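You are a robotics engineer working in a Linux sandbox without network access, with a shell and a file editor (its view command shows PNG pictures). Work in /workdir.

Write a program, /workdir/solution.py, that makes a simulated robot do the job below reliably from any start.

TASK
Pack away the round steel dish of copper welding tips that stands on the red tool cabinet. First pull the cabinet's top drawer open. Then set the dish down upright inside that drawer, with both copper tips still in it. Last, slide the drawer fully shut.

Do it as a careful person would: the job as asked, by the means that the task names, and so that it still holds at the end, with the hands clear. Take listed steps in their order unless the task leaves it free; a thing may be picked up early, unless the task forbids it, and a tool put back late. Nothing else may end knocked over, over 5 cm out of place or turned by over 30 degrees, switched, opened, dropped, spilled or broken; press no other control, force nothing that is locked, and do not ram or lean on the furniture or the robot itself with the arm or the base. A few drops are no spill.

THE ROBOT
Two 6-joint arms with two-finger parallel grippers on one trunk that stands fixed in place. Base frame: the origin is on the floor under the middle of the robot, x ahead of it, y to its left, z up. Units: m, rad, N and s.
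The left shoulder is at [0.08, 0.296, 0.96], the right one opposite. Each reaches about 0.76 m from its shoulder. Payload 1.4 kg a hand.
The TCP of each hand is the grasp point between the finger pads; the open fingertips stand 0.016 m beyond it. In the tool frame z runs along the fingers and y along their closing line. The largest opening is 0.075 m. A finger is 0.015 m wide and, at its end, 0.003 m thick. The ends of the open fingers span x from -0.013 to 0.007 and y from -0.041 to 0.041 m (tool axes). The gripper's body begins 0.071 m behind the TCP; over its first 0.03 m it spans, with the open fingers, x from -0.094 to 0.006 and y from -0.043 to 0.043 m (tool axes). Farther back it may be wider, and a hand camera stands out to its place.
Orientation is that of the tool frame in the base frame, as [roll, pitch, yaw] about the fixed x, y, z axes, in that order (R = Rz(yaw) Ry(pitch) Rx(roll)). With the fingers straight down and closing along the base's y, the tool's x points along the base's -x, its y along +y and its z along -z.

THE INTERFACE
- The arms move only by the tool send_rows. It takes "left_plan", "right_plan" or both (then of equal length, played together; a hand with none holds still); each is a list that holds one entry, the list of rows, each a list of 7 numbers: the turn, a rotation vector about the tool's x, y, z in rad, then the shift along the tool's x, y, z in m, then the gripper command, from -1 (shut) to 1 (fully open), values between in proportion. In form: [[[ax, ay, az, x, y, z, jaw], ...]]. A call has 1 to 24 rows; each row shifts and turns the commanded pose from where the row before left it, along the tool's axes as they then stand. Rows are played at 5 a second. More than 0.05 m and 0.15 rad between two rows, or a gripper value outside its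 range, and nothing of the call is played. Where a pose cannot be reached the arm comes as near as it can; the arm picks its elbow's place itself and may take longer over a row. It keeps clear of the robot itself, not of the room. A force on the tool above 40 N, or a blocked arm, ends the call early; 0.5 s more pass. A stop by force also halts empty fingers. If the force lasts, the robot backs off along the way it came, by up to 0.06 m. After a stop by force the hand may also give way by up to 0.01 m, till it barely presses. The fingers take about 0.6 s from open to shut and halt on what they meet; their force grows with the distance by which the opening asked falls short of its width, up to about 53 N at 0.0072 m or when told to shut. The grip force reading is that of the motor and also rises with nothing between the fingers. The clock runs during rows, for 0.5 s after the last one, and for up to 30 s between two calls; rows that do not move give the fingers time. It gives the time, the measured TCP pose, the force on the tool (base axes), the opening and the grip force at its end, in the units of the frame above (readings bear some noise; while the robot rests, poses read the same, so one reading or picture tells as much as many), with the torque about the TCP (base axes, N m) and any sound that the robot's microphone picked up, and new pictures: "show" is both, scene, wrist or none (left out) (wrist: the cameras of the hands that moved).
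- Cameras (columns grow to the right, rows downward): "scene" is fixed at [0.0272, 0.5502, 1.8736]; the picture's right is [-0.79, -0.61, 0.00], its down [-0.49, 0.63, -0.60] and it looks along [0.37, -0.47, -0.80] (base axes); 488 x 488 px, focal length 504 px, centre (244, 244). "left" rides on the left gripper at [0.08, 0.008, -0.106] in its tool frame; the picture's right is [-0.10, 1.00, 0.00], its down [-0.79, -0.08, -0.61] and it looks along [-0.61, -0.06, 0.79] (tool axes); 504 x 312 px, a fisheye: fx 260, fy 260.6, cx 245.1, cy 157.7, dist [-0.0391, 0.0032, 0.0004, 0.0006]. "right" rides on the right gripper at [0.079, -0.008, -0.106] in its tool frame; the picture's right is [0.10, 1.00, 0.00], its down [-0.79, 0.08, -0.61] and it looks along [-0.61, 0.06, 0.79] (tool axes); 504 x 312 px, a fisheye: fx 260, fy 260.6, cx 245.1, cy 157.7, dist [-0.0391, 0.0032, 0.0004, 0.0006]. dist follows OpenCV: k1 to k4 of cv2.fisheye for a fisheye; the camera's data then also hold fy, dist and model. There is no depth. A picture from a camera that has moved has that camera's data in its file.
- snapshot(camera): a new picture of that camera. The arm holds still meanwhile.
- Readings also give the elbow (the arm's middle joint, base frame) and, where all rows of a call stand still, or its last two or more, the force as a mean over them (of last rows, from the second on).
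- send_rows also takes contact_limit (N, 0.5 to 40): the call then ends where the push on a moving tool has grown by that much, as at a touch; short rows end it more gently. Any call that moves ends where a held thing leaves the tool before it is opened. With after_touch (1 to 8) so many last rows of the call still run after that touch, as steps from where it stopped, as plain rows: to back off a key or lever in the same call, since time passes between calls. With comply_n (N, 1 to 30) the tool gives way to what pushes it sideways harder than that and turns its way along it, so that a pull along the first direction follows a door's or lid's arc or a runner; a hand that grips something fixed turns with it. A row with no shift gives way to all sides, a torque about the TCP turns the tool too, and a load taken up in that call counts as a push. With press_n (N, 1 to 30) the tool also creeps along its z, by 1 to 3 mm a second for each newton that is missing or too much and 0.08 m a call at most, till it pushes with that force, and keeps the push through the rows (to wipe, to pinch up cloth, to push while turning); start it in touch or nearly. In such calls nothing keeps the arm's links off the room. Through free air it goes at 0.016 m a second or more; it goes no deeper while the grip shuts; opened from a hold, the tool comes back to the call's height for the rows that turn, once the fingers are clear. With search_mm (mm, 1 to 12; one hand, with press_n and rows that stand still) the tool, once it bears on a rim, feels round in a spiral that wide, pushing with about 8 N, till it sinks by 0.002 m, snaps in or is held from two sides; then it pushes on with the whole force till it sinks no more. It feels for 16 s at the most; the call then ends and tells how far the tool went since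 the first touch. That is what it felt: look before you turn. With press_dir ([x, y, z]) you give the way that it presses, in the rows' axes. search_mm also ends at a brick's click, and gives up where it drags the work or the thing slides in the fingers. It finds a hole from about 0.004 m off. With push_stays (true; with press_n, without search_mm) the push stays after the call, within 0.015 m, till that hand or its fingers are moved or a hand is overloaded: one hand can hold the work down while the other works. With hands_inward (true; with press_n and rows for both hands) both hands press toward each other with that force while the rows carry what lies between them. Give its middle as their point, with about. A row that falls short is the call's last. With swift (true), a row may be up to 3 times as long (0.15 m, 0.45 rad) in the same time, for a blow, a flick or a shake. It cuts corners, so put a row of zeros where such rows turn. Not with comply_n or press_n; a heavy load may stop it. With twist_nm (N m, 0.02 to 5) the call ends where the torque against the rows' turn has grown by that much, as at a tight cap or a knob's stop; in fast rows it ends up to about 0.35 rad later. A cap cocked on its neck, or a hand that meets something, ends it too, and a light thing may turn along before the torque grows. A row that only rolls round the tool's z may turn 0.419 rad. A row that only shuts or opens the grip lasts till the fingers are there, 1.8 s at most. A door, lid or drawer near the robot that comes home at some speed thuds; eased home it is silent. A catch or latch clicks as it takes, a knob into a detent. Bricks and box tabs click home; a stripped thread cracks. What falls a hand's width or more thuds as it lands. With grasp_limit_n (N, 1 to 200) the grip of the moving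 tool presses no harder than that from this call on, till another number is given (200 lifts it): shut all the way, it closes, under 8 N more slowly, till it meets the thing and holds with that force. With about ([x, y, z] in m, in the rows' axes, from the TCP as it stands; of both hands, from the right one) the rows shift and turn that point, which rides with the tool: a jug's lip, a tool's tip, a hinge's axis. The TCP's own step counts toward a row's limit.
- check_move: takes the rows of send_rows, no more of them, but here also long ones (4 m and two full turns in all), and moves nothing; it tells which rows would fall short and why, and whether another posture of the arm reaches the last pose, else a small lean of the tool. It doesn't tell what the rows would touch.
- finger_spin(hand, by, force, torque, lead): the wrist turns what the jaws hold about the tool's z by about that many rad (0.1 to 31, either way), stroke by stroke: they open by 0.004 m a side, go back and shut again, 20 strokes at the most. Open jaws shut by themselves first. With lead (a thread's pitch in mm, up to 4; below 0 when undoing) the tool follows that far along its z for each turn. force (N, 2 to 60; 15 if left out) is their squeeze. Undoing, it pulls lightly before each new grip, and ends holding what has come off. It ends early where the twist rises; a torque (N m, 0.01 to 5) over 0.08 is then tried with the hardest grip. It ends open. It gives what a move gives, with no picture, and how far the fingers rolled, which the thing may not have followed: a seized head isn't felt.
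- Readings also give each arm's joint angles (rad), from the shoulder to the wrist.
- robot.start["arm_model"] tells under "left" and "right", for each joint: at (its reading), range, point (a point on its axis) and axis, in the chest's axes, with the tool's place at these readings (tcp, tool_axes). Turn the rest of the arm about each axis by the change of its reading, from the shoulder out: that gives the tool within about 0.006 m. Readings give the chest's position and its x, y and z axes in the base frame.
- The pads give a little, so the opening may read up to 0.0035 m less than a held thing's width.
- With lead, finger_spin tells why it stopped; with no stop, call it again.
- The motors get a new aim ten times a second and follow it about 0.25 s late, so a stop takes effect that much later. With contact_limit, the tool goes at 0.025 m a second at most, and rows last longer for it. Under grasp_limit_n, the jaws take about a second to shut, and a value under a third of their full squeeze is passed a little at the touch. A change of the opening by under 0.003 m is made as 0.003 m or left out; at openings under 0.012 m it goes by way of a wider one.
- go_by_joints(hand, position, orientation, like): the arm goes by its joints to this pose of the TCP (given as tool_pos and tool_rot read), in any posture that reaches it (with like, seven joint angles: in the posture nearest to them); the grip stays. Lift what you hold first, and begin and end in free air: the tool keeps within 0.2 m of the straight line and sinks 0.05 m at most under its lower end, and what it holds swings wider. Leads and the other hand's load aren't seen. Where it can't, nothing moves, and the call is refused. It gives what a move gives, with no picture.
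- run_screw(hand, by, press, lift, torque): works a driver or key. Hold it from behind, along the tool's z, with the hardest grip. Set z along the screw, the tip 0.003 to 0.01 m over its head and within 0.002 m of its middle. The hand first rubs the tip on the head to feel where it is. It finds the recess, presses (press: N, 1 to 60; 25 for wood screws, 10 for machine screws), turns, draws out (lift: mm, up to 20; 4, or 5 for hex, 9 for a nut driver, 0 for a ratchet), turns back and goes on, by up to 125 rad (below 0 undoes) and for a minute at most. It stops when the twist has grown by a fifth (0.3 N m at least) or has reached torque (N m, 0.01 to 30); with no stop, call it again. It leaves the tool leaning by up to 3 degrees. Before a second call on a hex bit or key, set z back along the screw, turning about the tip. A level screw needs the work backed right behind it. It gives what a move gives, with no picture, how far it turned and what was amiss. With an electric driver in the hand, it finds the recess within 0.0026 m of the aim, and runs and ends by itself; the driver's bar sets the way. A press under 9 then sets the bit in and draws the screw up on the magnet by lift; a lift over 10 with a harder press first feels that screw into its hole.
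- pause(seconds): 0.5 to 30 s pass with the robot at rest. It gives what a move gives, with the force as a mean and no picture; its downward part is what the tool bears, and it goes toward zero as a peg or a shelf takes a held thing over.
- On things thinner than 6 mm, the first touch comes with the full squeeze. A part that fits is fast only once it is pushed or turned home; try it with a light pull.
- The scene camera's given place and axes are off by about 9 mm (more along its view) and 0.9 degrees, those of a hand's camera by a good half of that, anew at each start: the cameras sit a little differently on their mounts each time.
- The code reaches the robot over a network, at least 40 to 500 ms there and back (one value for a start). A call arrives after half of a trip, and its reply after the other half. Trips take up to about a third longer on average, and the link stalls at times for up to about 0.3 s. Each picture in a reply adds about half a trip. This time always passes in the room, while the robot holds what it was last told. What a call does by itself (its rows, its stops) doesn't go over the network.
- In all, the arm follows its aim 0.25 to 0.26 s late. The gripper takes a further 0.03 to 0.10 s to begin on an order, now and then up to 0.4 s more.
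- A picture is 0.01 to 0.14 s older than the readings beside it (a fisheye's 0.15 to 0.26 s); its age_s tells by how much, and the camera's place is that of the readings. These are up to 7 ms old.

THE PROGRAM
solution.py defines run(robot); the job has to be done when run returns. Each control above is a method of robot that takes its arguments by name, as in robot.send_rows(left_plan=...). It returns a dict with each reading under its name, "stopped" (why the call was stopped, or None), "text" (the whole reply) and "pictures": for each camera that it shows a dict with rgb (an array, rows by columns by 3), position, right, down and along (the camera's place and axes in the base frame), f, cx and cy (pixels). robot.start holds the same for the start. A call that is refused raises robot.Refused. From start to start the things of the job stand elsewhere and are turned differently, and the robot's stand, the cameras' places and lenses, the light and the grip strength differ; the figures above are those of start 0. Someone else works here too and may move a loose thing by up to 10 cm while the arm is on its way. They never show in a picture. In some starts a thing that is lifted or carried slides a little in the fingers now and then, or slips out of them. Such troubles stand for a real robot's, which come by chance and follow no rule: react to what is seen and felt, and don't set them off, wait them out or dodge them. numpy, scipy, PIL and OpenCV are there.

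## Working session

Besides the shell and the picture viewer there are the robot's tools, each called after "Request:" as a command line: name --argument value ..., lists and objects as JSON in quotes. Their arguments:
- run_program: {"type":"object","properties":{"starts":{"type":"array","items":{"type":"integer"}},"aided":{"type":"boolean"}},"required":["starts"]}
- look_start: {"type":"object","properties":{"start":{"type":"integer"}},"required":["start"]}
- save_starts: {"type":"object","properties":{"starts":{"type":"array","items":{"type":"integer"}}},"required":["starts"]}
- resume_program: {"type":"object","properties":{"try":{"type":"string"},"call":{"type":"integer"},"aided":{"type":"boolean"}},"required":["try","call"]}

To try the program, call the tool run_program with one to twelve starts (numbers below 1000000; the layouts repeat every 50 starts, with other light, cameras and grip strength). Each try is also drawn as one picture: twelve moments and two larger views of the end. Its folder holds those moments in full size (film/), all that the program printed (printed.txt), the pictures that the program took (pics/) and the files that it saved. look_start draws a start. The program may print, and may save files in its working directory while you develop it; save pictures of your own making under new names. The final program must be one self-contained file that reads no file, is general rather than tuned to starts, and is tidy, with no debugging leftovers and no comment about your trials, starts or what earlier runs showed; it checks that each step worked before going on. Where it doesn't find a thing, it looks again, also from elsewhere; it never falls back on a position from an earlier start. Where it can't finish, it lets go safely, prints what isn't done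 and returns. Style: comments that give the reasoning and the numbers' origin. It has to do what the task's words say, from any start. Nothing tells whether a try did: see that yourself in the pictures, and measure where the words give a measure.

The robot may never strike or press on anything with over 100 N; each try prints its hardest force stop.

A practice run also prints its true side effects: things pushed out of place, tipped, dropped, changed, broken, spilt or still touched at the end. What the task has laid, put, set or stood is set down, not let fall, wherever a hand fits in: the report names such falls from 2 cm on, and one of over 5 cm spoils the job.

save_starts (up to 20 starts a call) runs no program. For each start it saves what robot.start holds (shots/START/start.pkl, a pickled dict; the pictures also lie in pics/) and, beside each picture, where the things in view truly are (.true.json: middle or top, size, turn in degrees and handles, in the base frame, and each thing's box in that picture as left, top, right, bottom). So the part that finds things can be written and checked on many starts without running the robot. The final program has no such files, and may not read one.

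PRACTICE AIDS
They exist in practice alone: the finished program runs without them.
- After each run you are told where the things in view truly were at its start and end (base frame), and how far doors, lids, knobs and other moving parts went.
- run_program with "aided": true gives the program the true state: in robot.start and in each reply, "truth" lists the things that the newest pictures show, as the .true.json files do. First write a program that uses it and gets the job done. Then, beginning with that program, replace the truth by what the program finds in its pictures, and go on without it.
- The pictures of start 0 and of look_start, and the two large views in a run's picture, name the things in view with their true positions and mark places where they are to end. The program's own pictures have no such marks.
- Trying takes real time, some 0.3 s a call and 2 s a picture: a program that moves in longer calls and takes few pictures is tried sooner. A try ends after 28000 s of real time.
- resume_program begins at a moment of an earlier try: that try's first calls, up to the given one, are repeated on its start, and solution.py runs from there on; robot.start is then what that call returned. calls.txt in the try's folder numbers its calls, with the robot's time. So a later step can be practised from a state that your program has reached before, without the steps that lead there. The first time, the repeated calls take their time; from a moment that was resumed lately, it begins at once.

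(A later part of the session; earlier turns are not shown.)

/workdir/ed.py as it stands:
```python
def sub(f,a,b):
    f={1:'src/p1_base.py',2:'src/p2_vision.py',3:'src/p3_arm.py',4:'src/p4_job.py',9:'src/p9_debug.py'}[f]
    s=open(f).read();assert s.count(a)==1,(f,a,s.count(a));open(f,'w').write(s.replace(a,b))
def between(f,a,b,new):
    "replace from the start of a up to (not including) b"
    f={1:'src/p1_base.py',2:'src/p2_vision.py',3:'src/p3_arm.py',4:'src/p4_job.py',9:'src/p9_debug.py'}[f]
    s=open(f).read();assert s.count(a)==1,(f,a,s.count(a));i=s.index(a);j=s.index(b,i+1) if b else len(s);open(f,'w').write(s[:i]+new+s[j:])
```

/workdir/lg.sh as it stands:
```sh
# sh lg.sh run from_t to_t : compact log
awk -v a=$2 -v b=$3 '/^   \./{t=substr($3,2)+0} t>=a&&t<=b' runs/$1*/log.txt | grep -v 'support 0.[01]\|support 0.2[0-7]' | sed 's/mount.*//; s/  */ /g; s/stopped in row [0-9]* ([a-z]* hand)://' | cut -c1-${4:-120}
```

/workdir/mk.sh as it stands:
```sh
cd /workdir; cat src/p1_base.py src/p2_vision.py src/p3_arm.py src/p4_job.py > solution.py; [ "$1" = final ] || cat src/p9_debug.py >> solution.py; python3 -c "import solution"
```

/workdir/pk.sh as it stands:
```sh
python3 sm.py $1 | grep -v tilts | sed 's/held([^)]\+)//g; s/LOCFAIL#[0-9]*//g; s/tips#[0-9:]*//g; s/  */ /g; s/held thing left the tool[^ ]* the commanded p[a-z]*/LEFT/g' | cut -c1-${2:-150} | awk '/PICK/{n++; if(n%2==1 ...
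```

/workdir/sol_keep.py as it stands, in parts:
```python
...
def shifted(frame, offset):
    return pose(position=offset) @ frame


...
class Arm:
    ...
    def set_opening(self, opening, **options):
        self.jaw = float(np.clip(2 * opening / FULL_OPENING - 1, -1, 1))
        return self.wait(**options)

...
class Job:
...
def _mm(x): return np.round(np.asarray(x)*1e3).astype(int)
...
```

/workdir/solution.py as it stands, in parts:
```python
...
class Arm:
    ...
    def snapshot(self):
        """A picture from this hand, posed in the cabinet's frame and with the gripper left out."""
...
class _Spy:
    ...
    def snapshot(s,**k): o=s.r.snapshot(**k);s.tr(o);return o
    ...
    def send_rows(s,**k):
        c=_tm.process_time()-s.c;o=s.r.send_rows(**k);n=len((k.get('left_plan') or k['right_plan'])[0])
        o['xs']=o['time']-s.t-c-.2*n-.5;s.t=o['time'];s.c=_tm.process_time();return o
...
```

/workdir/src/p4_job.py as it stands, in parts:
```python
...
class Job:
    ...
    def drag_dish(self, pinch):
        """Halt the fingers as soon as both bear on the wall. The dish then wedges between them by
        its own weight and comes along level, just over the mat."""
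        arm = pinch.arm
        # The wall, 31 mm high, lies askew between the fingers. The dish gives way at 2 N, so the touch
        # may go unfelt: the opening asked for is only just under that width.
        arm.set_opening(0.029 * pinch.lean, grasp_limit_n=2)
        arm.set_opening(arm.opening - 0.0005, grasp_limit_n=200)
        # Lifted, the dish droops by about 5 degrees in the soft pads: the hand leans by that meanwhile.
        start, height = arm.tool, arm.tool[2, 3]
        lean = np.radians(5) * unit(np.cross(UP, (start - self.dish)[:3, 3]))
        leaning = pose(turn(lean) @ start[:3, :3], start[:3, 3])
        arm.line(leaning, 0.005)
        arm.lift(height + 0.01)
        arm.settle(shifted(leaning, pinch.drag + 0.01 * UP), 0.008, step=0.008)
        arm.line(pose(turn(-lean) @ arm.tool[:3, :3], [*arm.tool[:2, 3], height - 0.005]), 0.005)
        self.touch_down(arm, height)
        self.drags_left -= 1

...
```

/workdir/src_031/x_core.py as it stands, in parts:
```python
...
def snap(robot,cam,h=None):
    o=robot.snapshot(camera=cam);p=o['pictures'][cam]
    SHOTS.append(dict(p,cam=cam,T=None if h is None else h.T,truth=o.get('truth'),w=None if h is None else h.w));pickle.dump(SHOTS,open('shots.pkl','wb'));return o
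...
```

```bash
cd /workdir && for d in runs/060_* runs/059_* runs/053_* runs/052_start309 runs/052_start314 runs/051_start150 runs/051_start252; do echo "$d L$(grep -c 'held thing' $d/log.txt) $(grep '^held' $d/log.txt | awk '{printf "%s/%s ",$3,substr($7,6)}')"; done; grep -n "14[0-9]\.\|139\." runs/060_start350/calls.txt
```

```text
runs/060_start350 L3 z35.7/19.6 z36.4/19.6 z37.0/19.8 z36.9/19.8 
runs/060_start351 L0 z36.5/-39.3 z39.7/-42.2 z41.6/-42.8 z40.9/-42.5 z41.9/-42.6 
runs/060_start359 L0 z36.1/28.8 z36.5/28.4 z35.4/28.3 z35.1/28.9 
runs/060_start367 L0 z39.5/34.7 z40.3/22.3 z41.9/21.9 z41.7/22.0 z42.4/22.1 
runs/060_start409 L1 z39.6/26.2 z42.3/25.9 z43.8/25.8 z44.5/25.9 
runs/060_start413 L0 z35.7/-13.9 z34.2/-13.3 z34.5/-13.9 z35.0/-13.6 
runs/060_start463 L1 z37.1/-19.6 z38.0/-17.6 z39.9/-18.3 z40.2/-18.6 
runs/059_start363 L0 z33.3/-13.4 z32.8/-12.5 z32.5/-13.1 z31.9/-12.7 
runs/053_start252 L0 z35.5/30.3 z35.6/29.6 z35.9/29.8 z37.6/30.5 
runs/053_start301 L0 z40.3/-41.5 z41.6/-41.1 z41.6/-40.5 z42.1/-40.7 
runs/053_start309 L0 z36.0/33.6 z36.7/33.5 z36.2/33.6 z36.4/33.5 
runs/053_start313 L1 z44.4/-20.1 z48.5/-20.5 z49.0/-21.6 z49.1/-20.7 
runs/053_start314 L0 z33.3/34.3 z36.4/29.8 z37.6/29.8 z41.3/29.8 
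runs/053_start323 L0 z38.6/-9.7 z37.7/-11.4 z38.4/-12.0 z41.1/-10.0 
runs/052_start309 L2 z38.9/27.4 z41.4/27.3 z42.2/27.6 z42.6/27.9 
runs/052_start314 L1 z39.2/34.3 z40.2/34.2 z40.8/31.2 z43.2/31.9 
runs/051_start150 L1 z38.9/20.9 z37.9/18.8 z38.3/16.3 z39.2/15.7 
runs/051_start252 L1 z38.2/28.6 z39.1/28.5 z40.0/29.2 z40.6/28.6 
90:90 140.5 s send_rows
91:91 140.7 s snapshot
92:92 141.7 s send_rows
93:93 143.3 s send_rows
94:94 145.8 s send_rows
95:95 146.7 s send_rows
96:96 147.7 s send_rows
97:97 148.6 s send_rows
98:98 148.8 s snapshot
```

```bash
cd /workdir && cat > x_cyc.py <<'E'
import numpy as np
from scipy.spatial.transform import Rotation
class X:
    def __init__(s,robot,side='left'): s.r=robot;s.o=robot.start;s.side=side;s.jaw=-1;s.out=[];s.tips=None
    def w(s,mm): s.jaw=2*mm/75-1
    @property
    def width(s): return s.o[s.side+'_width']*1e3
    @property
    def pos(s): return np.array(s.o[s.side+'_tool_pos'])
    def go(s,d=(0,0,0),n=1,r=(0,0,0),tag=None,**k):
        R=Rotation.from_euler('xyz',s.o[s.side+'_tool_rot']).as_matrix();t0=s.o['time']
        s.o=s.r.send_rows(**{s.side+'_plan':[[[*(R.T@np.radians(r)/n).tolist(),*(R.T@np.array(d)/n).tolist(),s.jaw]]*n]},**k)
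        t=s.r.snapshot(camera=s.side)['truth'];t=t['things'] if isinstance(t,dict) else t
        s.dish=d=[x for x in t if 'dish' in x['name']][0]
        tips=np.array(sorted(np.linalg.norm(np.subtract(x['centre'],d['centre'])) for x in t if 'tip' in x['name']))
        j=np.abs(tips-s.tips).max()*1e3 if s.tips is not None and len(tips)==len(s.tips) else 0;s.tips=tips
        x=s.o['time']-t0-.2*n-.85
        if tag or j>2.5: s.out.append('%s%.1f/g%.0f/%d°/z%.0f%s%s%s'%(tag or '',s.width,s.o[s.side+'_gripper_force'],d['tilt'],d['centre'][2]*1e3-981,'+%.1fs'%x if x>.3 else '',' LEFT' if s.o['stopped'] else '',' JOLT%.0f'%j if j>2.5 else ''))
    def flush(s,name): print(name,*s.out);s.out=[]
def cycle(x,name,ask,freeze,home,axis):
    x.w(28);x.go(grasp_limit_n=200)
    for i in range(3):
        if np.linalg.norm(home()-x.pos)>.003: x.go(home()-x.pos,2)
    x.w(ask);x.go(tag='c',grasp_limit_n=2)
    freeze(x)
    x.go(r=5*np.array(axis),n=5,tag='l')
    for dz in (.03,.01,.01): x.go((0,0,dz),3,tag='u')
    x.go((0,0,-.05),8,r=-5*np.array(axis),tag='d')
    x.flush(name)
def fr(dw,lim):
    def f(x):
        if dw is not None: x.w(x.width-dw)
        x.go(tag='f',**({'grasp_limit_n':lim} if lim else {}))
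    return f
E
cp x_cyc.py solution.py; cat >> solution.py <<'E'
def run(robot):
    x=X(robot);x.w(28);x.go();off=x.pos-x.dish['centre'];home=lambda:off+x.dish['centre']
    a=np.cross([0,0,1],off);a/=np.linalg.norm(a)
    for name,f in [('keep2',fr(None,None)),('fr0/200',fr(0,200)),('fr.5/12',fr(.5,12)),('fr.5/200',fr(.5,200))]*2: cycle(x,name,18.2,f,home,a)
E
```

```text
(no output)
```

Request:
resume_program --try "053_start313" --call 29 --aided true

```text
start 313: the program ran to its end; ended at 180 s after 160 calls; force stops 0; side effects: tip dish is still touched; cabinet drawer6 is still touched; picture: runs/061_start313/film.png
truly, at the start (base frame, m): top tool cabinet drawer middle [0.743, 0.135, 0.872], slid to 0.0 (shut 0.0, open 0.375); steel parts dish middle [0.796, 0.117, 0.981], turned -45.0 degrees; sanding block middle [0.587, 0.262, 0.975], turned 45.0 degrees; parts bin middle [0.297, 0.579, 0.86], turned -49.0 degrees
truly, at the end (base frame, m): top tool cabinet drawer middle [0.552, -0.056, 0.872], slid to 0.2702 (shut 0.0, open 0.375); steel parts dish middle [0.738, 0.064, 0.982], turned -89.0 degrees; top tool cabinet drawer inside top [0.616, 0.008, 0.852], turned -45.0 degrees; new contact tip middle [0.736, 0.08, 0.979], turned -93.0 degrees; new contact tip middle [0.733, 0.046, 0.978], turned -90.0 degrees; sanding block middle [0.587, 0.262, 0.975], turned 45.0 degrees; second tool cabinet drawer middle [0.743, 0.135, 0.779], slid to 0.0 (shut 0.0, open 0.375); third tool cabinet drawer middle [0.743, 0.135, 0.685], slid to 0.0 (shut 0.0, open 0.375); ink pad middle [1.03, 0.252, 0.966], turned -45.0 degrees; fourth tool cabinet drawer middle [0.743, 0.135, 0.592], slid to 0.0 (shut 0.0, open 0.375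)
truly, parts that move: top tool cabinet drawer slides from 0 (shut) to 375 (open) mm: 0 at the start, 0 to 270.2 on the way, 270.2 at the end; second tool cabinet drawer slides from 0 (shut) to 375 (open) mm: 0 at the start, 0 to 0 on the way, 0 at the end; third tool cabinet drawer slides from 0 (shut) to 375 (open) mm: 0 at the start, 0 to 0 on the way, 0 at the end; fourth tool cabinet drawer slides from 0 (shut) to 375 (open) mm: 0 at the start, 0 to 0 on the way, 0 at the end
keep2 c18.7/g2/3°/z2+0.3s f18.7/g3/3°/z2 l19.2/g6/4°/z3 u19.2/g6/1°/z1 u19.4/g7/2°/z1 u19.7/g7/4°/z3+0.5s d19.0/g2/0°/z0
fr0/200 c22.1/g1/0°/z0+0.5s f22.1/g2/0°/z0 l22.3/g3/1°/z1 u21.8/g0/1°/z1+0.6s LEFT u21.8/g0/4°/z3 u21.8/g1/0°/z0 d21.8/g0/0°/z0
fr.5/12 c19.4/g3/3°/z2+0.5s f17.3/g4/7°/z5+0.8s l17.8/g7/10°/z7 u17.8/g6/6°/z4 u17.8/g6/5°/z3 u18.0/g8/3°/z2 d17.8/g7/4°/z3
fr.5/200 c19.2/g2/4°/z3+0.5s f18.5/g2/5°/z4 l19.0/g4/7°/z5 u19.0/g5/3°/z2 u19.2/g5/3°/z2 u19.2/g6/3°/z2 d18.7/g3/1°/z0 LEFT
keep2 c19.4/g4/1°/z1 f19.4/g3/1°/z1 l19.2/g4/4°/z3 u19.7/g6/3°/z2 u19.9/g6/4°/z3+0.6s u20.2/g6/6°/z9+0.4s d16.8/g8/4°/z3+0.5s LEFT
fr0/200 c19.2/g3/0°/z0 f19.2/g2/0°/z0 l19.4/g4/2°/z1 u19.7/g6/4°/z3 u19.9/g6/5°/z4 u19.9/g7/7°/z7 d18.7/g0/0°/z0 LEFT
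fr.5/12 c18.2/g3/1°/z1+1.1s LEFT f24.5/g1/0°/z0 LEFT l16.8/g6/6°/z4 u17.3/g8/2°/z1 u17.3/g8/2°/z5 u17.3/g9/3°/z11 d16.8/g5/1°/z0
fr.5/200 c18.2/g3/1°/z1+0.5s f15.6/g57/3°/z2+0.4s LEFT l15.6/g57/7°/z6 u15.6/g57/3°/z2 u15.6/g56/3°/z9 u15.6/g57/3°/z20 d15.6/g57/2°/z1
```

```bash
cd /workdir && ls runs/061_start313/pics/*.png | tail -4; python3 - <<'E'
import glob,json,cv2,numpy as np
f=sorted(glob.glob('/workdir/runs/061_start313/pics/*left.png'))
print(len(f))
for g in (f[-70],f[-2]):
    j=json.load(open(g[:-4]+'.json'));print({k:np.round(j[k],3).tolist() for k in ('position','along')})
cv2.imwrite('/workdir/pics/z.png',np.hstack([cv2.imread(f[-70]),cv2.imread(f[-2])]))
E
```

```text
runs/061_start313/pics/209_left.png
runs/061_start313/pics/211_left.png
runs/061_start313/pics/214_left.png
runs/061_start313/pics/216_left.png
80
{'position': [0.672, 0.226, 1.063], 'along': [0.47, -0.753, -0.461]}
{'position': [0.613, 0.184, 1.088], 'along': [0.446, -0.708, -0.547]}
```

View /workdir/pics/z.png

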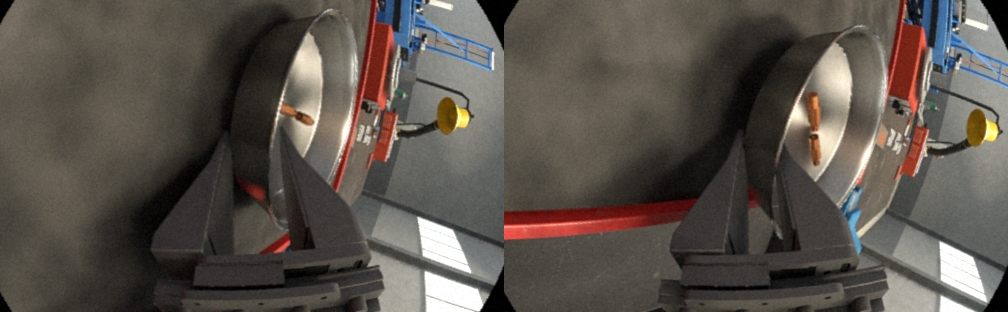

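```bash
cd /workdir && cp x_cyc.py solution.py; cat >> solution.py <<'E'
def run(robot):
    x=X(robot);x.w(15.5);x.go(tag='s')
    for i in range(12):
        x.go((0,0,.005),tag='u');x.out.append(str(((x.pos-x.dish['centre'])*1e3).round().astype(int)).replace('  ',' ')+'%d'%x.dish['yaw'])
    x.flush('')
E
```

```text
(no output)
```

Request:
resume_program --try "060_start350" --call 93 --aided true

```text
start 350: the program ran to its end; ended at 158 s after 26 calls; force stops 0; side effects: tip dish is still touched; cabinet drawer6 is still touched; picture: runs/062_start350/film.png
truly, at the start (base frame, m): top tool cabinet drawer middle [0.708, 0.241, 0.872], slid to 0.0 (shut 0.0, open 0.375); steel parts dish middle [0.74, 0.203, 0.981], turned -45.0 degrees; sanding block middle [0.552, 0.368, 0.975], turned 45.0 degrees; second tool cabinet drawer middle [0.708, 0.241, 0.779], slid to 0.0 (shut 0.0, open 0.375); vice handle middle [0.733, -0.568, 0.928], turned to 0.0 degrees (shut 0.0, open 8640.0); new contact tip middle [0.726, 0.217, 0.977], turned -45.0 degrees; parts bin middle [0.262, 0.685, 0.86], turned -49.0 degrees
truly, at the end (base frame, m): top tool cabinet drawer middle [0.516, 0.049, 0.872], slid to 0.2716 (shut 0.0, open 0.375); steel parts dish middle [0.704, 0.203, 0.989], turned -45.0 degrees; top tool cabinet drawer inside top [0.579, 0.113, 0.852], turned -45.0 degrees; new contact tip middle [0.69, 0.218, 0.987], turned -46.0 degrees; new contact tip middle [0.714, 0.191, 0.985], turned -47.0 degrees; sanding block middle [0.552, 0.368, 0.975], turned 45.0 degrees; third tool cabinet drawer middle [0.708, 0.241, 0.685], slid to 0.0 (shut 0.0, open 0.375); ink pad middle [0.974, 0.337, 0.966], turned -45.0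 degrees; fourth tool cabinet drawer middle [0.708, 0.241, 0.592], slid to 0.0 (shut 0.0, open 0.375); rubber stamp middle [1.08, 0.26, 0.999], turned -45.0 degrees
truly, parts that move: top tool cabinet drawer slides from 0 (shut) to 375 (open) mm: 0 at the start, 0 to 271.6 on the way, 271.6 at the end; second tool cabinet drawer slides from 0 (shut) to 375 (open) mm: 0 at the start, 0 to 0 on the way, 0 at the end; vice handle turns from 0 (shut) to 8640 (open) degrees: 0 at the start, 0 to 0 on the way, 0 at the end; third tool cabinet drawer slides from 0 (shut) to 375 (open) mm: 0 at the start, 0 to 0 on the way, 0 at the end; fourth tool cabinet drawer slides from 0 (shut) to 375 (open) mm: 0 at the start, 0 to 0 on the way, 0 at the end
 s16.2/g5/1°/z1 u16.2/g5/1°/z1 [-62  7 -10]-44 u16.4/g5/1°/z1 [-61  6 -9]-44 u13.0/g4/1°/z1+0.5s LEFT [-65  8 -11]-44 u14.1/g5/3°/z2 [-62  6 -10]-44 u14.3/g6/2°/z2 [-62  6 -9]-44 u14.3/g6/1°/z1 [-63  6 -8]-44 u14.3/g5/1°/z0 [-64  5 -6]-44 u14.3/g6/1°/z1 [-63  6 -5]-44 u14.5/g6/2°/z1 [-62  6 -2]-45 u14.7/g8/3°/z2 [-62  7 -1]-45 u14.7/g8/4°/z4 [-63  6 -1]-45 u14.7/g8/4°/z8 [-62  6  0]-45
```

```bash
cd /workdir && python3 - <<'E'
import glob,json,cv2,numpy as np
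f=sorted(glob.glob('/workdir/runs/060_start350/pics/*left.png'));print([x[-12:-9] for x in f])
c=[l for l in open('runs/060_start350/calls.txt') if 'snap' in l];print([l.split()[1] for l in c])
E
```

```text
['000', '023', '027', '032', '047', '051', '055', '061', '072', '079', '085', '092', '096', '100', '106', '112', '120', '134', '141', '145', '148', '153', '164', '167', '169', '172', '177', '180', '186', '191']
['14.0', '16.9', '31.4', '38.4', '43.8', '50.1', '64.6', '70.4', '75.7', '83.2', '93.7', '101.2', '108.7', '114.9', '121.3', '126.8', '133.6', '140.7', '148.8', '163.3', '169.3', '176.5', '181.8', '187.3', '199.3', '202.1', '203.2', '208.8', '213.3', '217.2', '222.4', '227.7', '251.7']
```

```bash
cd /workdir && cp x_cyc.py solution.py; cat >> solution.py <<'E'
def run(robot):
    x=X(robot);x.w(x.width+.5);x.go(tag='f',grasp_limit_n=200)
    off=x.pos-x.dish['centre'];home=lambda:off+x.dish['centre']
    a=np.cross([0,0,1],off);a/=np.linalg.norm(a)
    x.go(r=5*a,n=5,tag='l')
    for i in range(12): x.go((0,0,.005),tag='u' if i%2 else None)
    x.go((0,0,-.06),8,r=-5*a,tag='d')
    x.flush('+.5')
    for name,f in [('+.5',fr(-.5,200)),('-.5',fr(.5,200))]*3: cycle(x,name,12.15,f,home,a)
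E
```

```text
(no output)
```

Request:
resume_program --try "060_start350" --call 90 --aided true

```text
start 350: the program ran to its end; ended at 263 s after 150 calls; force stops 0; side effects: tip was pushed out of place; tip is still touched; cabinet drawer6 is still touched; picture: runs/063_start350/film.png
truly, at the start (base frame, m): top tool cabinet drawer middle [0.708, 0.241, 0.872], slid to 0.0 (shut 0.0, open 0.375); steel parts dish middle [0.74, 0.203, 0.981], turned -45.0 degrees; sanding block middle [0.552, 0.368, 0.975], turned 45.0 degrees; second tool cabinet drawer middle [0.708, 0.241, 0.779], slid to 0.0 (shut 0.0, open 0.375); vice handle middle [0.733, -0.568, 0.928], turned to 0.0 degrees (shut 0.0, open 8640.0); new contact tip middle [0.726, 0.217, 0.977], turned -45.0 degrees; parts bin middle [0.262, 0.685, 0.86], turned -49.0 degrees
truly, at the end (base frame, m): top tool cabinet drawer middle [0.516, 0.049, 0.872], slid to 0.2718 (shut 0.0, open 0.375); steel parts dish middle [0.687, 0.222, 0.981], turned -26.0 degrees; top tool cabinet drawer inside top [0.579, 0.113, 0.852], turned -45.0 degrees; new contact tip middle [0.646, 0.235, 0.977], turned -31.0 degrees; new contact tip middle [0.675, 0.212, 0.977], turned -38.0 degrees; sanding block middle [0.552, 0.368, 0.975], turned 45.0 degrees; third tool cabinet drawer middle [0.708, 0.241, 0.685], slid to 0.0 (shut 0.0, open 0.375); ink pad middle [0.974, 0.337, 0.966], turned -45.0 degrees; fourth tool cabinet drawer middle [0.708, 0.241, 0.592], slid to 0.0 (shut 0.0, open 0.375)
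truly, parts that move: top tool cabinet drawer slides from 0 (shut) to 375 (open) mm: 0 at the start, 0 to 271.8 on the way, 271.8 at the end; second tool cabinet drawer slides from 0 (shut) to 375 (open) mm: 0 at the start, 0 to 0 on the way, 0 at the end; vice handle turns from 0 (shut) to 8640 (open) degrees: 0 at the start, 0 to 0 on the way, 0 at the end; third tool cabinet drawer slides from 0 (shut) to 375 (open) mm: 0 at the start, 0 to 0 on the way, 0 at the end; fourth tool cabinet drawer slides from 0 (shut) to 375 (open) mm: 0 at the start, 0 to 0 on the way, 0 at the end
+.5 f16.0/g4/0°/z0 l16.2/g5/1°/z1 u16.4/g5/1°/z0 u16.2/g4/1°/z1 u16.6/g6/3°/z2 u16.8/g8/5°/z4 u16.8/g8/6°/z15 u16.8/g8/6°/z25 d15.3/g0/0°/z0 LEFT
+.5 c17.0/g3/0°/z0+0.9s f17.0/g3/0°/z0 l17.0/g4/1°/z1 u17.0/g3/3°/z2 u17.4/g7/5°/z4 u17.8/g8/7°/z5 d16.4/g0/0°/z0 LEFT
-.5 c14.1/g3/2°/z1+1.1s f14.1/g3/2°/z1 l14.3/g4/5°/z4 u14.3/g3/1°/z1+0.5s LEFT u14.1/g4/0°/z0+0.5s JOLT21 u14.3/g5/2°/z2 d13.2/g0/0°/z0 LEFT
+.5 c12.8/g2/0°/z0+1.3s JOLT3 f12.8/g2/0°/z0 l13.2/g4/2°/z2 u13.4/g4/2°/z2 u13.9/g7/5°/z4 u13.9/g7/6°/z12 d12.6/g0/0°/z0 LEFT
-.5 c20.8/g4/0°/z0+4.9s JOLT4 f21.4/g3/0°/z0+0.7s l21.0/g0/0°/z0 u20.8/g0/0°/z0 u20.8/g1/0°/z0 u21.0/g0/1°/z1 d20.8/g0/0°/z0
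+.5 c16.2/g2/0°/z0+1.1s f16.2/g1/0°/z0 l16.2/g1/0°/z0 u16.0/g0/0°/z0 u16.0/g1/0°/z0 u16.0/g0/2°/z1 d16.0/g0/0°/z0
-.5 c18.3/g1/0°/z0+4.9s f18.3/g1/0°/z0 l18.1/g1/0°/z0 u17.8/g0/0°/z0 u18.1/g0/0°/z0 u18.1/g1/2°/z1 d17.8/g0/0°/z0
```

```bash
cd /workdir && python3 - <<'E'
from ed import *
sub(4,'''        arm.set_opening(arm.opening - 0.0005, grasp_limit_n=200)
''','''        # Asked a hair wider, the fingers stay put; a hair narrower may be made as a 3 mm snap.
        arm.set_opening(arm.opening + 0.0005, grasp_limit_n=200)
''')
E
sh mk.sh
```

```text
(no output)
```

Request:
run_program --starts '[350,313,400,402,414,423,450,417]' --aided true

```text
start 350: the program ran to its end; ended at 217 s after 142 calls; force stops 0; side effects: none; picture: runs/064_start350/film.png
truly, at the start (base frame, m): top tool cabinet drawer middle [0.708, 0.241, 0.872], slid to 0.0 (shut 0.0, open 0.375); steel parts dish middle [0.74, 0.203, 0.981], turned -45.0 degrees; sanding block middle [0.552, 0.368, 0.975], turned 45.0 degrees; second tool cabinet drawer middle [0.708, 0.241, 0.779], slid to 0.0 (shut 0.0, open 0.375); vice handle middle [0.733, -0.568, 0.928], turned to 0.0 degrees (shut 0.0, open 8640.0); new contact tip middle [0.726, 0.217, 0.977], turned -45.0 degrees; parts bin middle [0.262, 0.685, 0.86], turned -49.0 degrees
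truly, at the end (base frame, m): top tool cabinet drawer middle [0.708, 0.241, 0.872], slid to 0.0 (shut 0.0, open 0.375); steel parts dish middle [0.718, 0.253, 0.873], turned -62.0 degrees; sanding block middle [0.552, 0.368, 0.975], turned 45.0 degrees; new contact tip middle [0.709, 0.271, 0.87], turned -60.0 degrees; new contact tip middle [0.726, 0.237, 0.87], turned -62.0 degrees
truly, parts that move: top tool cabinet drawer slides from 0 (shut) to 375 (open) mm: 0 at the start, 0 to 273 on the way, 0 at the end; second tool cabinet drawer slides from 0 (shut) to 375 (open) mm: 0 at the start, 0 to 0 on the way, 0 at the end; vice handle turns from 0 (shut) to 8640 (open) degrees: 0 at the start, 0 to 0 on the way, 0 at the end; third tool cabinet drawer slides from 0 (shut) to 375 (open) mm: 0 at the start, 0 to 0 on the way, 0 at the end; fourth tool cabinet drawer slides from 0 (shut) to 375 (open) mm: 0 at the start, 0 to 0 on the way, 0 at the end
Done: the dish stands in the shut top drawer with both tips in it.

start 313: the program ran to its end; ended at 177 s after 117 calls; force stops 0; side effects: none; picture: runs/064_start313/film.png
truly, at the start (base frame, m): top tool cabinet drawer middle [0.743, 0.135, 0.872], slid to 0.0 (shut 0.0, open 0.375); steel parts dish middle [0.796, 0.117, 0.981], turned -45.0 degrees; sanding block middle [0.587, 0.262, 0.975], turned 45.0 degrees; parts bin middle [0.297, 0.579, 0.86], turned -49.0 degrees
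truly, at the end (base frame, m): top tool cabinet drawer middle [0.743, 0.135, 0.872], slid to 0.0 (shut 0.0, open 0.375); steel parts dish middle [0.737, 0.157, 0.873], turned -64.0 degrees; sanding block middle [0.587, 0.262, 0.975], turned 45.0 degrees; new contact tip middle [0.731, 0.172, 0.87], turned -64.0 degrees; new contact tip middle [0.75, 0.133, 0.87], turned -57.0 degrees
truly, parts that move: top tool cabinet drawer slides from 0 (shut) to 375 (open) mm: 0 at the start, 0 to 271.4 on the way, 0 at the end; second tool cabinet drawer slides from 0 (shut) to 375 (open) mm: 0 at the start, 0 to 0 on the way, 0 at the end; third tool cabinet drawer slides from 0 (shut) to 375 (open) mm: 0 at the start, 0 to 0 on the way, 0 at the end; fourth tool cabinet drawer slides from 0 (shut) to 375 (open) mm: 0 at the start, 0 to 0 on the way, 0 at the end
Done: the dish stands in the shut top drawer with both tips in it.

start 400: the program ran to its end; ended at 194 s after 103 calls; force stops 0; side effects: none; picture: runs/064_start400/film.png
truly, at the start (base frame, m): top tool cabinet drawer middle [0.708, 0.241, 0.872], slid to 0.0 (shut 0.0, open 0.375); steel parts dish middle [0.74, 0.203, 0.981], turned -45.0 degrees; sanding block middle [0.552, 0.368, 0.975], turned 45.0 degrees; second tool cabinet drawer middle [0.708, 0.241, 0.779], slid to 0.0 (shut 0.0, open 0.375); vice handle middle [0.733, -0.568, 0.928], turned to 0.0 degrees (shut 0.0, open 8640.0); new contact tip middle [0.726, 0.217, 0.977], turned -45.0 degrees; parts bin middle [0.262, 0.685, 0.86], turned -49.0 degrees
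truly, at the end (base frame, m): top tool cabinet drawer middle [0.708, 0.241, 0.872], slid to 0.0 (shut 0.0, open 0.375); steel parts dish middle [0.719, 0.252, 0.873], turned -67.0 degrees; sanding block middle [0.552, 0.368, 0.975], turned 45.0 degrees
truly, parts that move: top tool cabinet drawer slides from 0 (shut) to 375 (open) mm: 0 at the start, 0 to 271.8 on the way, 0 at the end; second tool cabinet drawer slides from 0 (shut) to 375 (open) mm: 0 at the start, 0 to 0 on the way, 0 at the end; vice handle turns from 0 (shut) to 8640 (open) degrees: 0 at the start, 0 to 0 on the way, 0 at the end; third tool cabinet drawer slides from 0 (shut) to 375 (open) mm: 0 at the start, 0 to 0 on the way, 0 at the end; fourth tool cabinet drawer slides from 0 (shut) to 375 (open) mm: 0 at the start, 0 to 0 on the way, 0 at the end
Done: the dish stands in the shut top drawer with both tips in it.

start 402: the program ran to its end; ended at 184 s after 109 calls; force stops 0; side effects: none; picture: runs/064_start402/film.png
truly, at the start (base frame, m): top tool cabinet drawer middle [0.814, 0.206, 0.872], slid to 0.0 (shut 0.0, open 0.375); steel parts dish middle [0.774, 0.174, 0.981], turned -45.0 degrees; parts bin middle [0.368, 0.65, 0.86], turned -49.0 degrees; sanding block middle [0.658, 0.332, 0.975], turned 45.0 degrees
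truly, at the end (base frame, m): top tool cabinet drawer middle [0.814, 0.206, 0.872], slid to -0.0 (shut 0.0, open 0.375); steel parts dish middle [0.801, 0.244, 0.873], turned -65.0 degrees; sanding block middle [0.658, 0.332, 0.975], turned 45.0 degrees
truly, parts that move: top tool cabinet drawer slides from 0 (shut) to 375 (open) mm: 0 at the start, 0 to 270.8 on the way, -0 at the end; second tool cabinet drawer slides from 0 (shut) to 375 (open) mm: 0 at the start, 0 to 0 on the way, 0 at the end; third tool cabinet drawer slides from 0 (shut) to 375 (open) mm: 0 at the start, 0 to 0 on the way, 0 at the end; fourth tool cabinet drawer slides from 0 (shut) to 375 (open) mm: 0 at the start, 0 to 0 on the way, 0 at the end
Done: the dish stands in the shut top drawer with both tips in it.

start 414: the program ran to its end; ended at 178 s after 118 calls; force stops 0; side effects: none; picture: runs/064_start414/film.png
truly, at the start (base frame, m): top tool cabinet drawer middle [0.814, 0.206, 0.872], slid to 0.0 (shut 0.0, open 0.375); steel parts dish middle [0.768, 0.18, 0.981], turned -45.0 degrees; sanding block middle [0.658, 0.332, 0.975], turned 45.0 degrees; parts bin middle [0.368, 0.65, 0.86], turned -49.0 degrees
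truly, at the end (base frame, m): top tool cabinet drawer middle [0.814, 0.206, 0.872], slid to -0.0 (shut 0.0, open 0.375); steel parts dish middle [0.828, 0.207, 0.873], turned -74.0 degrees; sanding block middle [0.658, 0.332, 0.975], turned 45.0 degrees
truly, parts that move: top tool cabinet drawer slides from 0 (shut) to 375 (open) mm: 0 at the start, 0 to 271 on the way, -0 at the end; second tool cabinet drawer slides from 0 (shut) to 375 (open) mm: 0 at the start, 0 to 0 on the way, 0 at the end; third tool cabinet drawer slides from 0 (shut) to 375 (open) mm: 0 at the start, 0 to 0 on the way, 0 at the end; fourth tool cabinet drawer slides from 0 (shut) to 375 (open) mm: 0 at the start, 0 to 0 on the way, 0 at the end
Done: the dish stands in the shut top drawer with both tips in it.

start 423: the program ran to its end; ended at 162 s after 111 calls; force stops 0; side effects: none; picture: runs/064_start423/film.png
truly, at the start (base frame, m): top tool cabinet drawer middle [0.673, 0.206, 0.872], slid to 0.0 (shut 0.0, open 0.375); steel parts dish middle [0.703, 0.103, 0.981], turned -45.0 degrees; sanding block middle [0.516, 0.332, 0.975], turned 45.0 degrees; new contact tip middle [0.689, 0.117, 0.977], turned -45.0 degrees; new contact tip middle [0.717, 0.089, 0.977], turned -45.0 degrees; second tool cabinet drawer middle [0.673, 0.206, 0.779], slid to 0.0 (shut 0.0, open 0.375); third tool cabinet drawer middle [0.673, 0.206, 0.685], slid to 0.0 (shut 0.0, open 0.375); vice handle middle [0.698, -0.603, 0.928], turned to 0.0 degrees (shut 0.0, open 8640.0); ink pad middle [0.936, 0.238, 0.966], turned -45.0 degrees
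truly, at the end (base frame, m): top tool cabinet drawer middle [0.673, 0.206, 0.872], slid to 0.0 (shut 0.0, open 0.375); steel parts dish middle [0.69, 0.197, 0.873], turned -58.0 degrees; sanding block middle [0.516, 0.332, 0.975], turned 45.0 degrees; new contact tip middle [0.68, 0.215, 0.87], turned -59.0 degrees; new contact tip middle [0.699, 0.181, 0.87], turned -59.0 degrees
truly, parts that move: top tool cabinet drawer slides from 0 (shut) to 375 (open) mm: 0 at the start, 0 to 258.2 on the way, 0 at the end; second tool cabinet drawer slides from 0 (shut) to 375 (open) mm: 0 at the start, 0 to 0 on the way, 0 at the end; third tool cabinet drawer slides from 0 (shut) to 375 (open) mm: 0 at the start, 0 to 0 on the way, 0 at the end; vice handle turns from 0 (shut) to 8640 (open) degrees: 0 at the start, 0 to 0 on the way, 0 at the end; fourth tool cabinet drawer slides from 0 (shut) to 375 (open) mm: 0 at the start, 0 to 0 on the way, 0 at the end
Done: the dish stands in the shut top drawer with both tips in it.

start 450: the program ran to its end; ended at 160 s after 102 calls; force stops 0; side effects: none; picture: runs/064_start450/film.png
truly, at the start (base frame, m): top tool cabinet drawer middle [0.708, 0.241, 0.872], slid to 0.0 (shut 0.0, open 0.375); steel parts dish middle [0.74, 0.203, 0.981], turned -45.0 degrees; sanding block middle [0.552, 0.368, 0.975], turned 45.0 degrees; second tool cabinet drawer middle [0.708, 0.241, 0.779], slid to 0.0 (shut 0.0, open 0.375); vice handle middle [0.733, -0.568, 0.928], turned to 0.0 degrees (shut 0.0, open 8640.0); new contact tip middle [0.726, 0.217, 0.977], turned -45.0 degrees
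truly, at the end (base frame, m): top tool cabinet drawer middle [0.708, 0.241, 0.872], slid to 0.0 (shut 0.0, open 0.375); steel parts dish middle [0.718, 0.254, 0.873], turned -60.0 degrees; sanding block middle [0.552, 0.368, 0.975], turned 45.0 degrees; new contact tip middle [0.709, 0.27, 0.87], turned -62.0 degrees
truly, parts that move: top tool cabinet drawer slides from 0 (shut) to 375 (open) mm: 0 at the start, 0 to 272.9 on the way, 0 at the end; second tool cabinet drawer slides from 0 (shut) to 375 (open) mm: 0 at the start, 0 to 0 on the way, 0 at the end; vice handle turns from 0 (shut) to 8640 (open) degrees: 0 at the start, 0 to 0 on the way, 0 at the end; third tool cabinet drawer slides from 0 (shut) to 375 (open) mm: 0 at the start, 0 to 0 on the way, 0 at the end; fourth tool cabinet drawer slides from 0 (shut) to 375 (open) mm: 0 at the start, 0 to 0 on the way, 0 at the end
Done: the dish stands in the shut top drawer with both tips in it.

start 417: the program ran to its end; ended at 204 s after 113 calls; force stops 0; side effects: none; picture: runs/064_start417/film.png
truly, at the start (base frame, m): top tool cabinet drawer middle [0.814, 0.206, 0.872], slid to 0.0 (shut 0.0, open 0.375); steel parts dish middle [0.781, 0.167, 0.981], turned -45.0 degrees; sanding block middle [0.658, 0.332, 0.975], turned 45.0 degrees; parts bin middle [0.368, 0.65, 0.86], turned -49.0 degrees
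truly, at the end (base frame, m): top tool cabinet drawer middle [0.814, 0.206, 0.872], slid to -0.0 (shut 0.0, open 0.375); steel parts dish middle [0.774, 0.276, 0.873], turned -75.0 degrees; sanding block middle [0.658, 0.332, 0.975], turned 45.0 degrees; new contact tip middle [0.772, 0.296, 0.87], turned -76.0 degrees
truly, parts that move: top tool cabinet drawer slides from 0 (shut) to 375 (open) mm: 0 at the start, 0 to 275.2 on the way, -0 at the end; second tool cabinet drawer slides from 0 (shut) to 375 (open) mm: 0 at the start, 0 to 0 on the way, 0 at the end; third tool cabinet drawer slides from 0 (shut) to 375 (open) mm: 0 at the start, 0 to 0 on the way, 0 at the end; fourth tool cabinet drawer slides from 0 (shut) to 375 (open) mm: 0 at the start, 0 to 0 on the way, 0 at the end
Done: the dish stands in the shut top drawer with both tips in it.
```

```bash
cd /workdir && sh pk.sh 064 110 | cut -c1-260; cp solution.py sol_keep.py; cat > inj1.py <<'E'

_fc0=find_cabinet
def find_cabinet(v):
    r=_fc0(v) if v.fisheye is not None else None
    print('INJ find_cabinet',v.n,None if r is None else (_mm(r[:3,3]),np.degrees(np.arctan2(r[1,0],r[0,0]))));return r
_fd0=Job.find_dish;_n=[0,0]
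def _fd1(s):
    _fd0(s);_n[0]+=1
    if _n[0]==1: s.dish=shifted(s.dish,[0.02,0.085,0]);s.room.loose['dish']=s.room.loose['dish']+[0.02,0.085,0];print('INJ moved')
Job.find_dish=_fd1
_h0=Job.hold_dish_at
def _h1(s,a,p):
    r=_h0(s,a,p);_n[1]+=1
    if _n[1]==1: print('INJ carry fails');return False
    return r
Job.hold_dish_at=_h1
E
cat inj1.py >> solution.py
```

```text
064_start400 103 calls left az134 flare42 slant-1.6 roll1 DRAG[-62 118]  left az157 flare18 slant20 roll1 so0.003 Done
064_start402 109 calls left az113 flare48 slant1.1 roll-1 DRAG[-17 61]  left az157 flare30 slant33.2 roll1 so-0.004 Done
064_start313 117 calls left az113 flare54 slant-5.8 roll-1 DRAG[-84 112]  left az91 flare24 slant-14.7 roll-1 so-0.004 Done
064_start414 118 calls left az113 flare45 slant-5.1 roll-1 DRAG[-15 54]  left az157 flare27 slant32.9 roll1 so0.012 Done
064_start350 142 calls left az127 flare42 slant-1.6 roll1 DRAG[-62 116]  left az134 flare42 slant-1.6 roll1 DRAG[-64 107]  left az157 flare21 slant14.3 roll1 so-0.004 Done
064_start423 111 calls left az119 flare36 slant-2.1 roll1 DRAG[-17 138]  left az112 flare18 slant-9.9 roll1 so0.003 Done
064_start450 102 calls left az134 flare42 slant-1.6 roll1 DRAG[-67 119]  left az157 flare21 slant14.3 roll1 so0.002 Done
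064_start417 113 calls left az113 flare48 slant1.1 roll-1 DRAG[-16 83]  left az164 flare24 slant32.5 roll1 so-0.005 Done
```

Request:
run_program --starts '[3,20,36]' --aided true

```text
start 3: the program ran to its end; ended at 176 s after 117 calls; force stops 0; side effects: none; picture: runs/065_start3/film.png
truly, at the start (base frame, m): top tool cabinet drawer middle [0.637, 0.241, 0.872], slid to 0.0 (shut 0.0, open 0.375); steel parts dish middle [0.549, 0.257, 0.981], turned -45.0 degrees; new contact tip middle [0.535, 0.272, 0.977], turned -45.0 degrees; sanding block middle [0.481, 0.368, 0.975], turned 45.0 degrees; new contact tip middle [0.563, 0.243, 0.977], turned -45.0 degrees; second tool cabinet drawer middle [0.637, 0.241, 0.779], slid to 0.0 (shut 0.0, open 0.375); ink pad middle [0.782, 0.392, 0.966], turned -45.0 degrees; vice handle middle [0.663, -0.568, 0.928], turned to 0.0 degrees (shut 0.0, open 8640.0); third tool cabinet drawer middle [0.637, 0.241, 0.685], slid to 0.0 (shut 0.0, open 0.375); rubber stamp middle [0.888, 0.314, 0.999], turned -45.0 degrees; vice jaw middle [0.786, -0.444, 0.912], slid to 0.0 (shut 0.0, open 0.096)
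truly, at the end (base frame, m): top tool cabinet drawer middle [0.637, 0.241, 0.872], slid to 0.0 (shut 0.0, open 0.375); steel parts dish middle [0.632, 0.224, 0.873], turned -72.0 degrees; sanding block middle [0.481, 0.368, 0.975], turned 45.0 degrees; new contact tip middle [0.637, 0.207, 0.87], turned -72.0 degrees; new contact tip middle [0.625, 0.244, 0.869], turned -72.0 degrees; second tool cabinet drawer middle [0.637, 0.241, 0.779], slid to 0.0 (shut 0.0, open 0.375)
truly, parts that move: top tool cabinet drawer slides from 0 (shut) to 375 (open) mm: 0 at the start, 0 to 213.3 on the way, 0 at the end; second tool cabinet drawer slides from 0 (shut) to 375 (open) mm: 0 at the start, 0 to 0 on the way, 0 at the end; vice handle turns from 0 (shut) to 8640 (open) degrees: 0 at the start, 0 to 0 on the way, 0 at the end; third tool cabinet drawer slides from 0 (shut) to 375 (open) mm: 0 at the start, 0 to 0 on the way, 0 at the end; vice jaw slides from 0 (shut) to 96 (open) mm: 0 at the start, 0 to 0 on the way, 0 at the end; fourth tool cabinet drawer slides from 0 (shut) to 375 (open) mm: 0 at the start, 0 to 0 on the way, 0 at the end
Done: the dish stands in the shut top drawer with both tips in it.

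start 20: the program ran to its end; ended at 178 s after 122 calls; force stops 0; side effects: none; picture: runs/065_start20/film.png
truly, at the start (base frame, m): top tool cabinet drawer middle [0.637, 0.241, 0.872], slid to 0.0 (shut 0.0, open 0.375); steel parts dish middle [0.656, 0.15, 0.981], turned -45.0 degrees; sanding block middle [0.481, 0.368, 0.975], turned 45.0 degrees; new contact tip middle [0.642, 0.164, 0.977], turned -45.0 degrees; new contact tip middle [0.67, 0.136, 0.977], turned -45.0 degrees; second tool cabinet drawer middle [0.637, 0.241, 0.779], slid to 0.0 (shut 0.0, open 0.375); vice handle middle [0.663, -0.568, 0.928], turned to 0.0 degrees (shut 0.0, open 8640.0); third tool cabinet drawer middle [0.637, 0.241, 0.685], slid to 0.0 (shut 0.0, open 0.375); ink pad middle [0.89, 0.284, 0.966], turned -45.0 degrees; vice jaw middle [0.786, -0.444, 0.912], slid to 0.0 (shut 0.0, open 0.096)
truly, at the end (base frame, m): top tool cabinet drawer middle [0.637, 0.241, 0.872], slid to 0.0 (shut 0.0, open 0.375); steel parts dish middle [0.628, 0.231, 0.873], turned -61.0 degrees; sanding block middle [0.481, 0.368, 0.975], turned 45.0 degrees; new contact tip middle [0.618, 0.249, 0.87], turned -61.0 degrees; new contact tip middle [0.639, 0.216, 0.87], turned -56.0 degrees; second tool cabinet drawer middle [0.637, 0.241, 0.779], slid to 0.0 (shut 0.0, open 0.375)
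truly, parts that move: top tool cabinet drawer slides from 0 (shut) to 375 (open) mm: 0 at the start, 0 to 211.6 on the way, 0 at the end; second tool cabinet drawer slides from 0 (shut) to 375 (open) mm: 0 at the start, 0 to 0 on the way, 0 at the end; vice handle turns from 0 (shut) to 8640 (open) degrees: 0 at the start, 0 to 0 on the way, 0 at the end; third tool cabinet drawer slides from 0 (shut) to 375 (open) mm: 0 at the start, 0 to 0 on the way, 0 at the end; vice jaw slides from 0 (shut) to 96 (open) mm: 0 at the start, 0 to 0 on the way, 0 at the end; fourth tool cabinet drawer slides from 0 (shut) to 375 (open) mm: 0 at the start, 0 to 0 on the way, 0 at the end
Done: the dish stands in the shut top drawer with both tips in it.

start 36: the program ran to its end; ended at 17 s after 8 calls; force stops 0; side effects: sander was pushed out of place; picture: runs/065_start36/film.png
truly, at the start (base frame, m): top tool cabinet drawer middle [0.673, 0.206, 0.872], slid to 0.0 (shut 0.0, open 0.375); steel parts dish middle [0.7, 0.106, 0.981], turned -45.0 degrees; sanding block middle [0.516, 0.332, 0.975], turned 45.0 degrees; new contact tip middle [0.686, 0.12, 0.977], turned -45.0 degrees; new contact tip middle [0.714, 0.092, 0.977], turned -45.0 degrees; second tool cabinet drawer middle [0.673, 0.206, 0.779], slid to 0.0 (shut 0.0, open 0.375); third tool cabinet drawer middle [0.673, 0.206, 0.685], slid to 0.0 (shut 0.0, open 0.375); vice handle middle [0.698, -0.603, 0.928], turned to 0.0 degrees (shut 0.0, open 8640.0)
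truly, at the end (base frame, m): top tool cabinet drawer middle [0.673, 0.206, 0.872], slid to 0.0 (shut 0.0, open 0.375); steel parts dish middle [0.7, 0.106, 0.981], turned -45.0 degrees; sanding block middle [0.587, 0.439, 0.975], turned 57.0 degrees; new contact tip middle [0.686, 0.12, 0.977], turned -45.0 degrees; second tool cabinet drawer middle [0.673, 0.206, 0.779], slid to 0.0 (shut 0.0, open 0.375); new contact tip middle [0.714, 0.092, 0.977], turned -45.0 degrees; ink pad middle [0.933, 0.24, 0.966], turned -45.0 degrees
truly, parts that move: top tool cabinet drawer slides from 0 (shut) to 375 (open) mm: 0 at the start, 0 to 0 on the way, 0 at the end; second tool cabinet drawer slides from 0 (shut) to 375 (open) mm: 0 at the start, 0 to 0 on the way, 0 at the end; third tool cabinet drawer slides from 0 (shut) to 375 (open) mm: 0 at the start, 0 to 0 on the way, 0 at the end; vice handle turns from 0 (shut) to 8640 (open) degrees: 0 at the start, 0 to 0 on the way, 0 at the end
Not done: pull the top drawer open; set the dish down in it with both tips; slide the drawer shut (the left arm met something on its way).
```

```bash
cd /workdir && sh lg.sh 065_start36 0 20 170; grep INJ runs/065_start3/log.txt runs/065_start20/log.txt | cut -c1-120; sh lg.sh 064_start414 160 180 140 | tail -12; python3 vis.py 065_start36 2 1 4 5
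```

```text
TRUTH open 0.0000 dish [112 -91 981] 0 tip [112 -71 977] 0 tip [ 112 -110 977] 0
INJ find_cabinet 3 None
 . l t2 d [-182 1 125] at [ 316 299 1167] F [2 0 3] w75.0 g0 x-0.1 sl 19 
TRUTH open 0.0000 dish [112 -91 981] 0
INJ find_cabinet 4 None
 . l t4 d [0 0 0] at [ 316 300 1167] F [ 2 -1 2] w75.0 g0 x0.5 sl 19 
INJ find_cabinet 5 (array([641, 520, 0]), np.float64(40.85856945248816))
seen_opening #6 0.350
 . l t10 d [ 49 -42 -106] at [-343 5 1062] F [ 1 -3 4] w75.0 g0 x0.7 sl 72 
 . r t12 d [-11 13 177] at [-733 -451 1063] F [ 2 -1 1] w75.0 g0 x0.2 sl 73 
plan_pull 0.27 left [ 4 -30 912] z [ 97.5 -17.2 -13.9] y 1.0
 . l t17 d [ 274 -22 -140] at [ -66 -36 1044] F [ 0 -1 0] w75.0 g0 x0.8 sl 40 ['the left forearm leant on something, up to 28 N', ' the arm was blocked (forearm on someth
Not done: pull the top drawer open; set the dish down in it with both tips; slide the drawer shut (the left arm met something on its way).
runs/065_start3/log.txt:INJ find_cabinet 3 None
runs/065_start3/log.txt:INJ find_cabinet 4 None
runs/065_start3/log.txt:INJ find_cabinet 5 (array([484, 138,   0]), np.float64(48.12309699827371))
runs/065_start3/log.txt:INJ moved
runs/065_start3/log.txt:INJ carry fails
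runs/065_start20/log.txt:INJ find_cabinet 3 None
runs/065_start20/log.txt:INJ find_cabinet 4 None
runs/065_start20/log.txt:INJ find_cabinet 5 (array([560, 112,   0]), np.float64(47.4364393314487))
runs/065_start20/log.txt:INJ moved
runs/065_start20/log.txt:INJ carry fails
 . r t165 d [254 0 0] at [-17 1 913] F [-12 4 0] w26.3 g59 x0.2 sl 37 
slid (0.015, 0.01) None 0.0207
 . r t168 d [36 0 0] at [ 3 0 913] F [-16 4 2] w26.0 g59 x-1.6 sl 18 ['heard: click', ' the force on the tool changed by as much as was aske
slid (-0.015, 0.0015) None 0.0006
 . r t170 d [0 0 0] at [ 3 0 914] F [-8 1 1] w75.0 g0 x0.6 sl 18 
 . r t171 d [-49 -9 6] at [-45 -8 909] F [11 -3 -4] w75.0 g0 x0.2 sl 37 
 . r t172 d [-1 -1 11] at [-45 -7 918] F [ 6 -2 -3] w75.0 g0 x0.1 sl 37 
 . l t174 d [ -4 1 -10] at [-179 262 1083] F [ 1 -1 1] w74.9 g0 x0.2 sl 45 
 . r t178 d [-361 36 176] at [-409 26 1102] F [2 0 2] w75.0 g0 x0.2 sl 36 
TRUTH open -0.0000 dish [173 -9 873] 0
seen_opening #19 0.012
Done: the dish stands in the shut top drawer with both tips in it.
```

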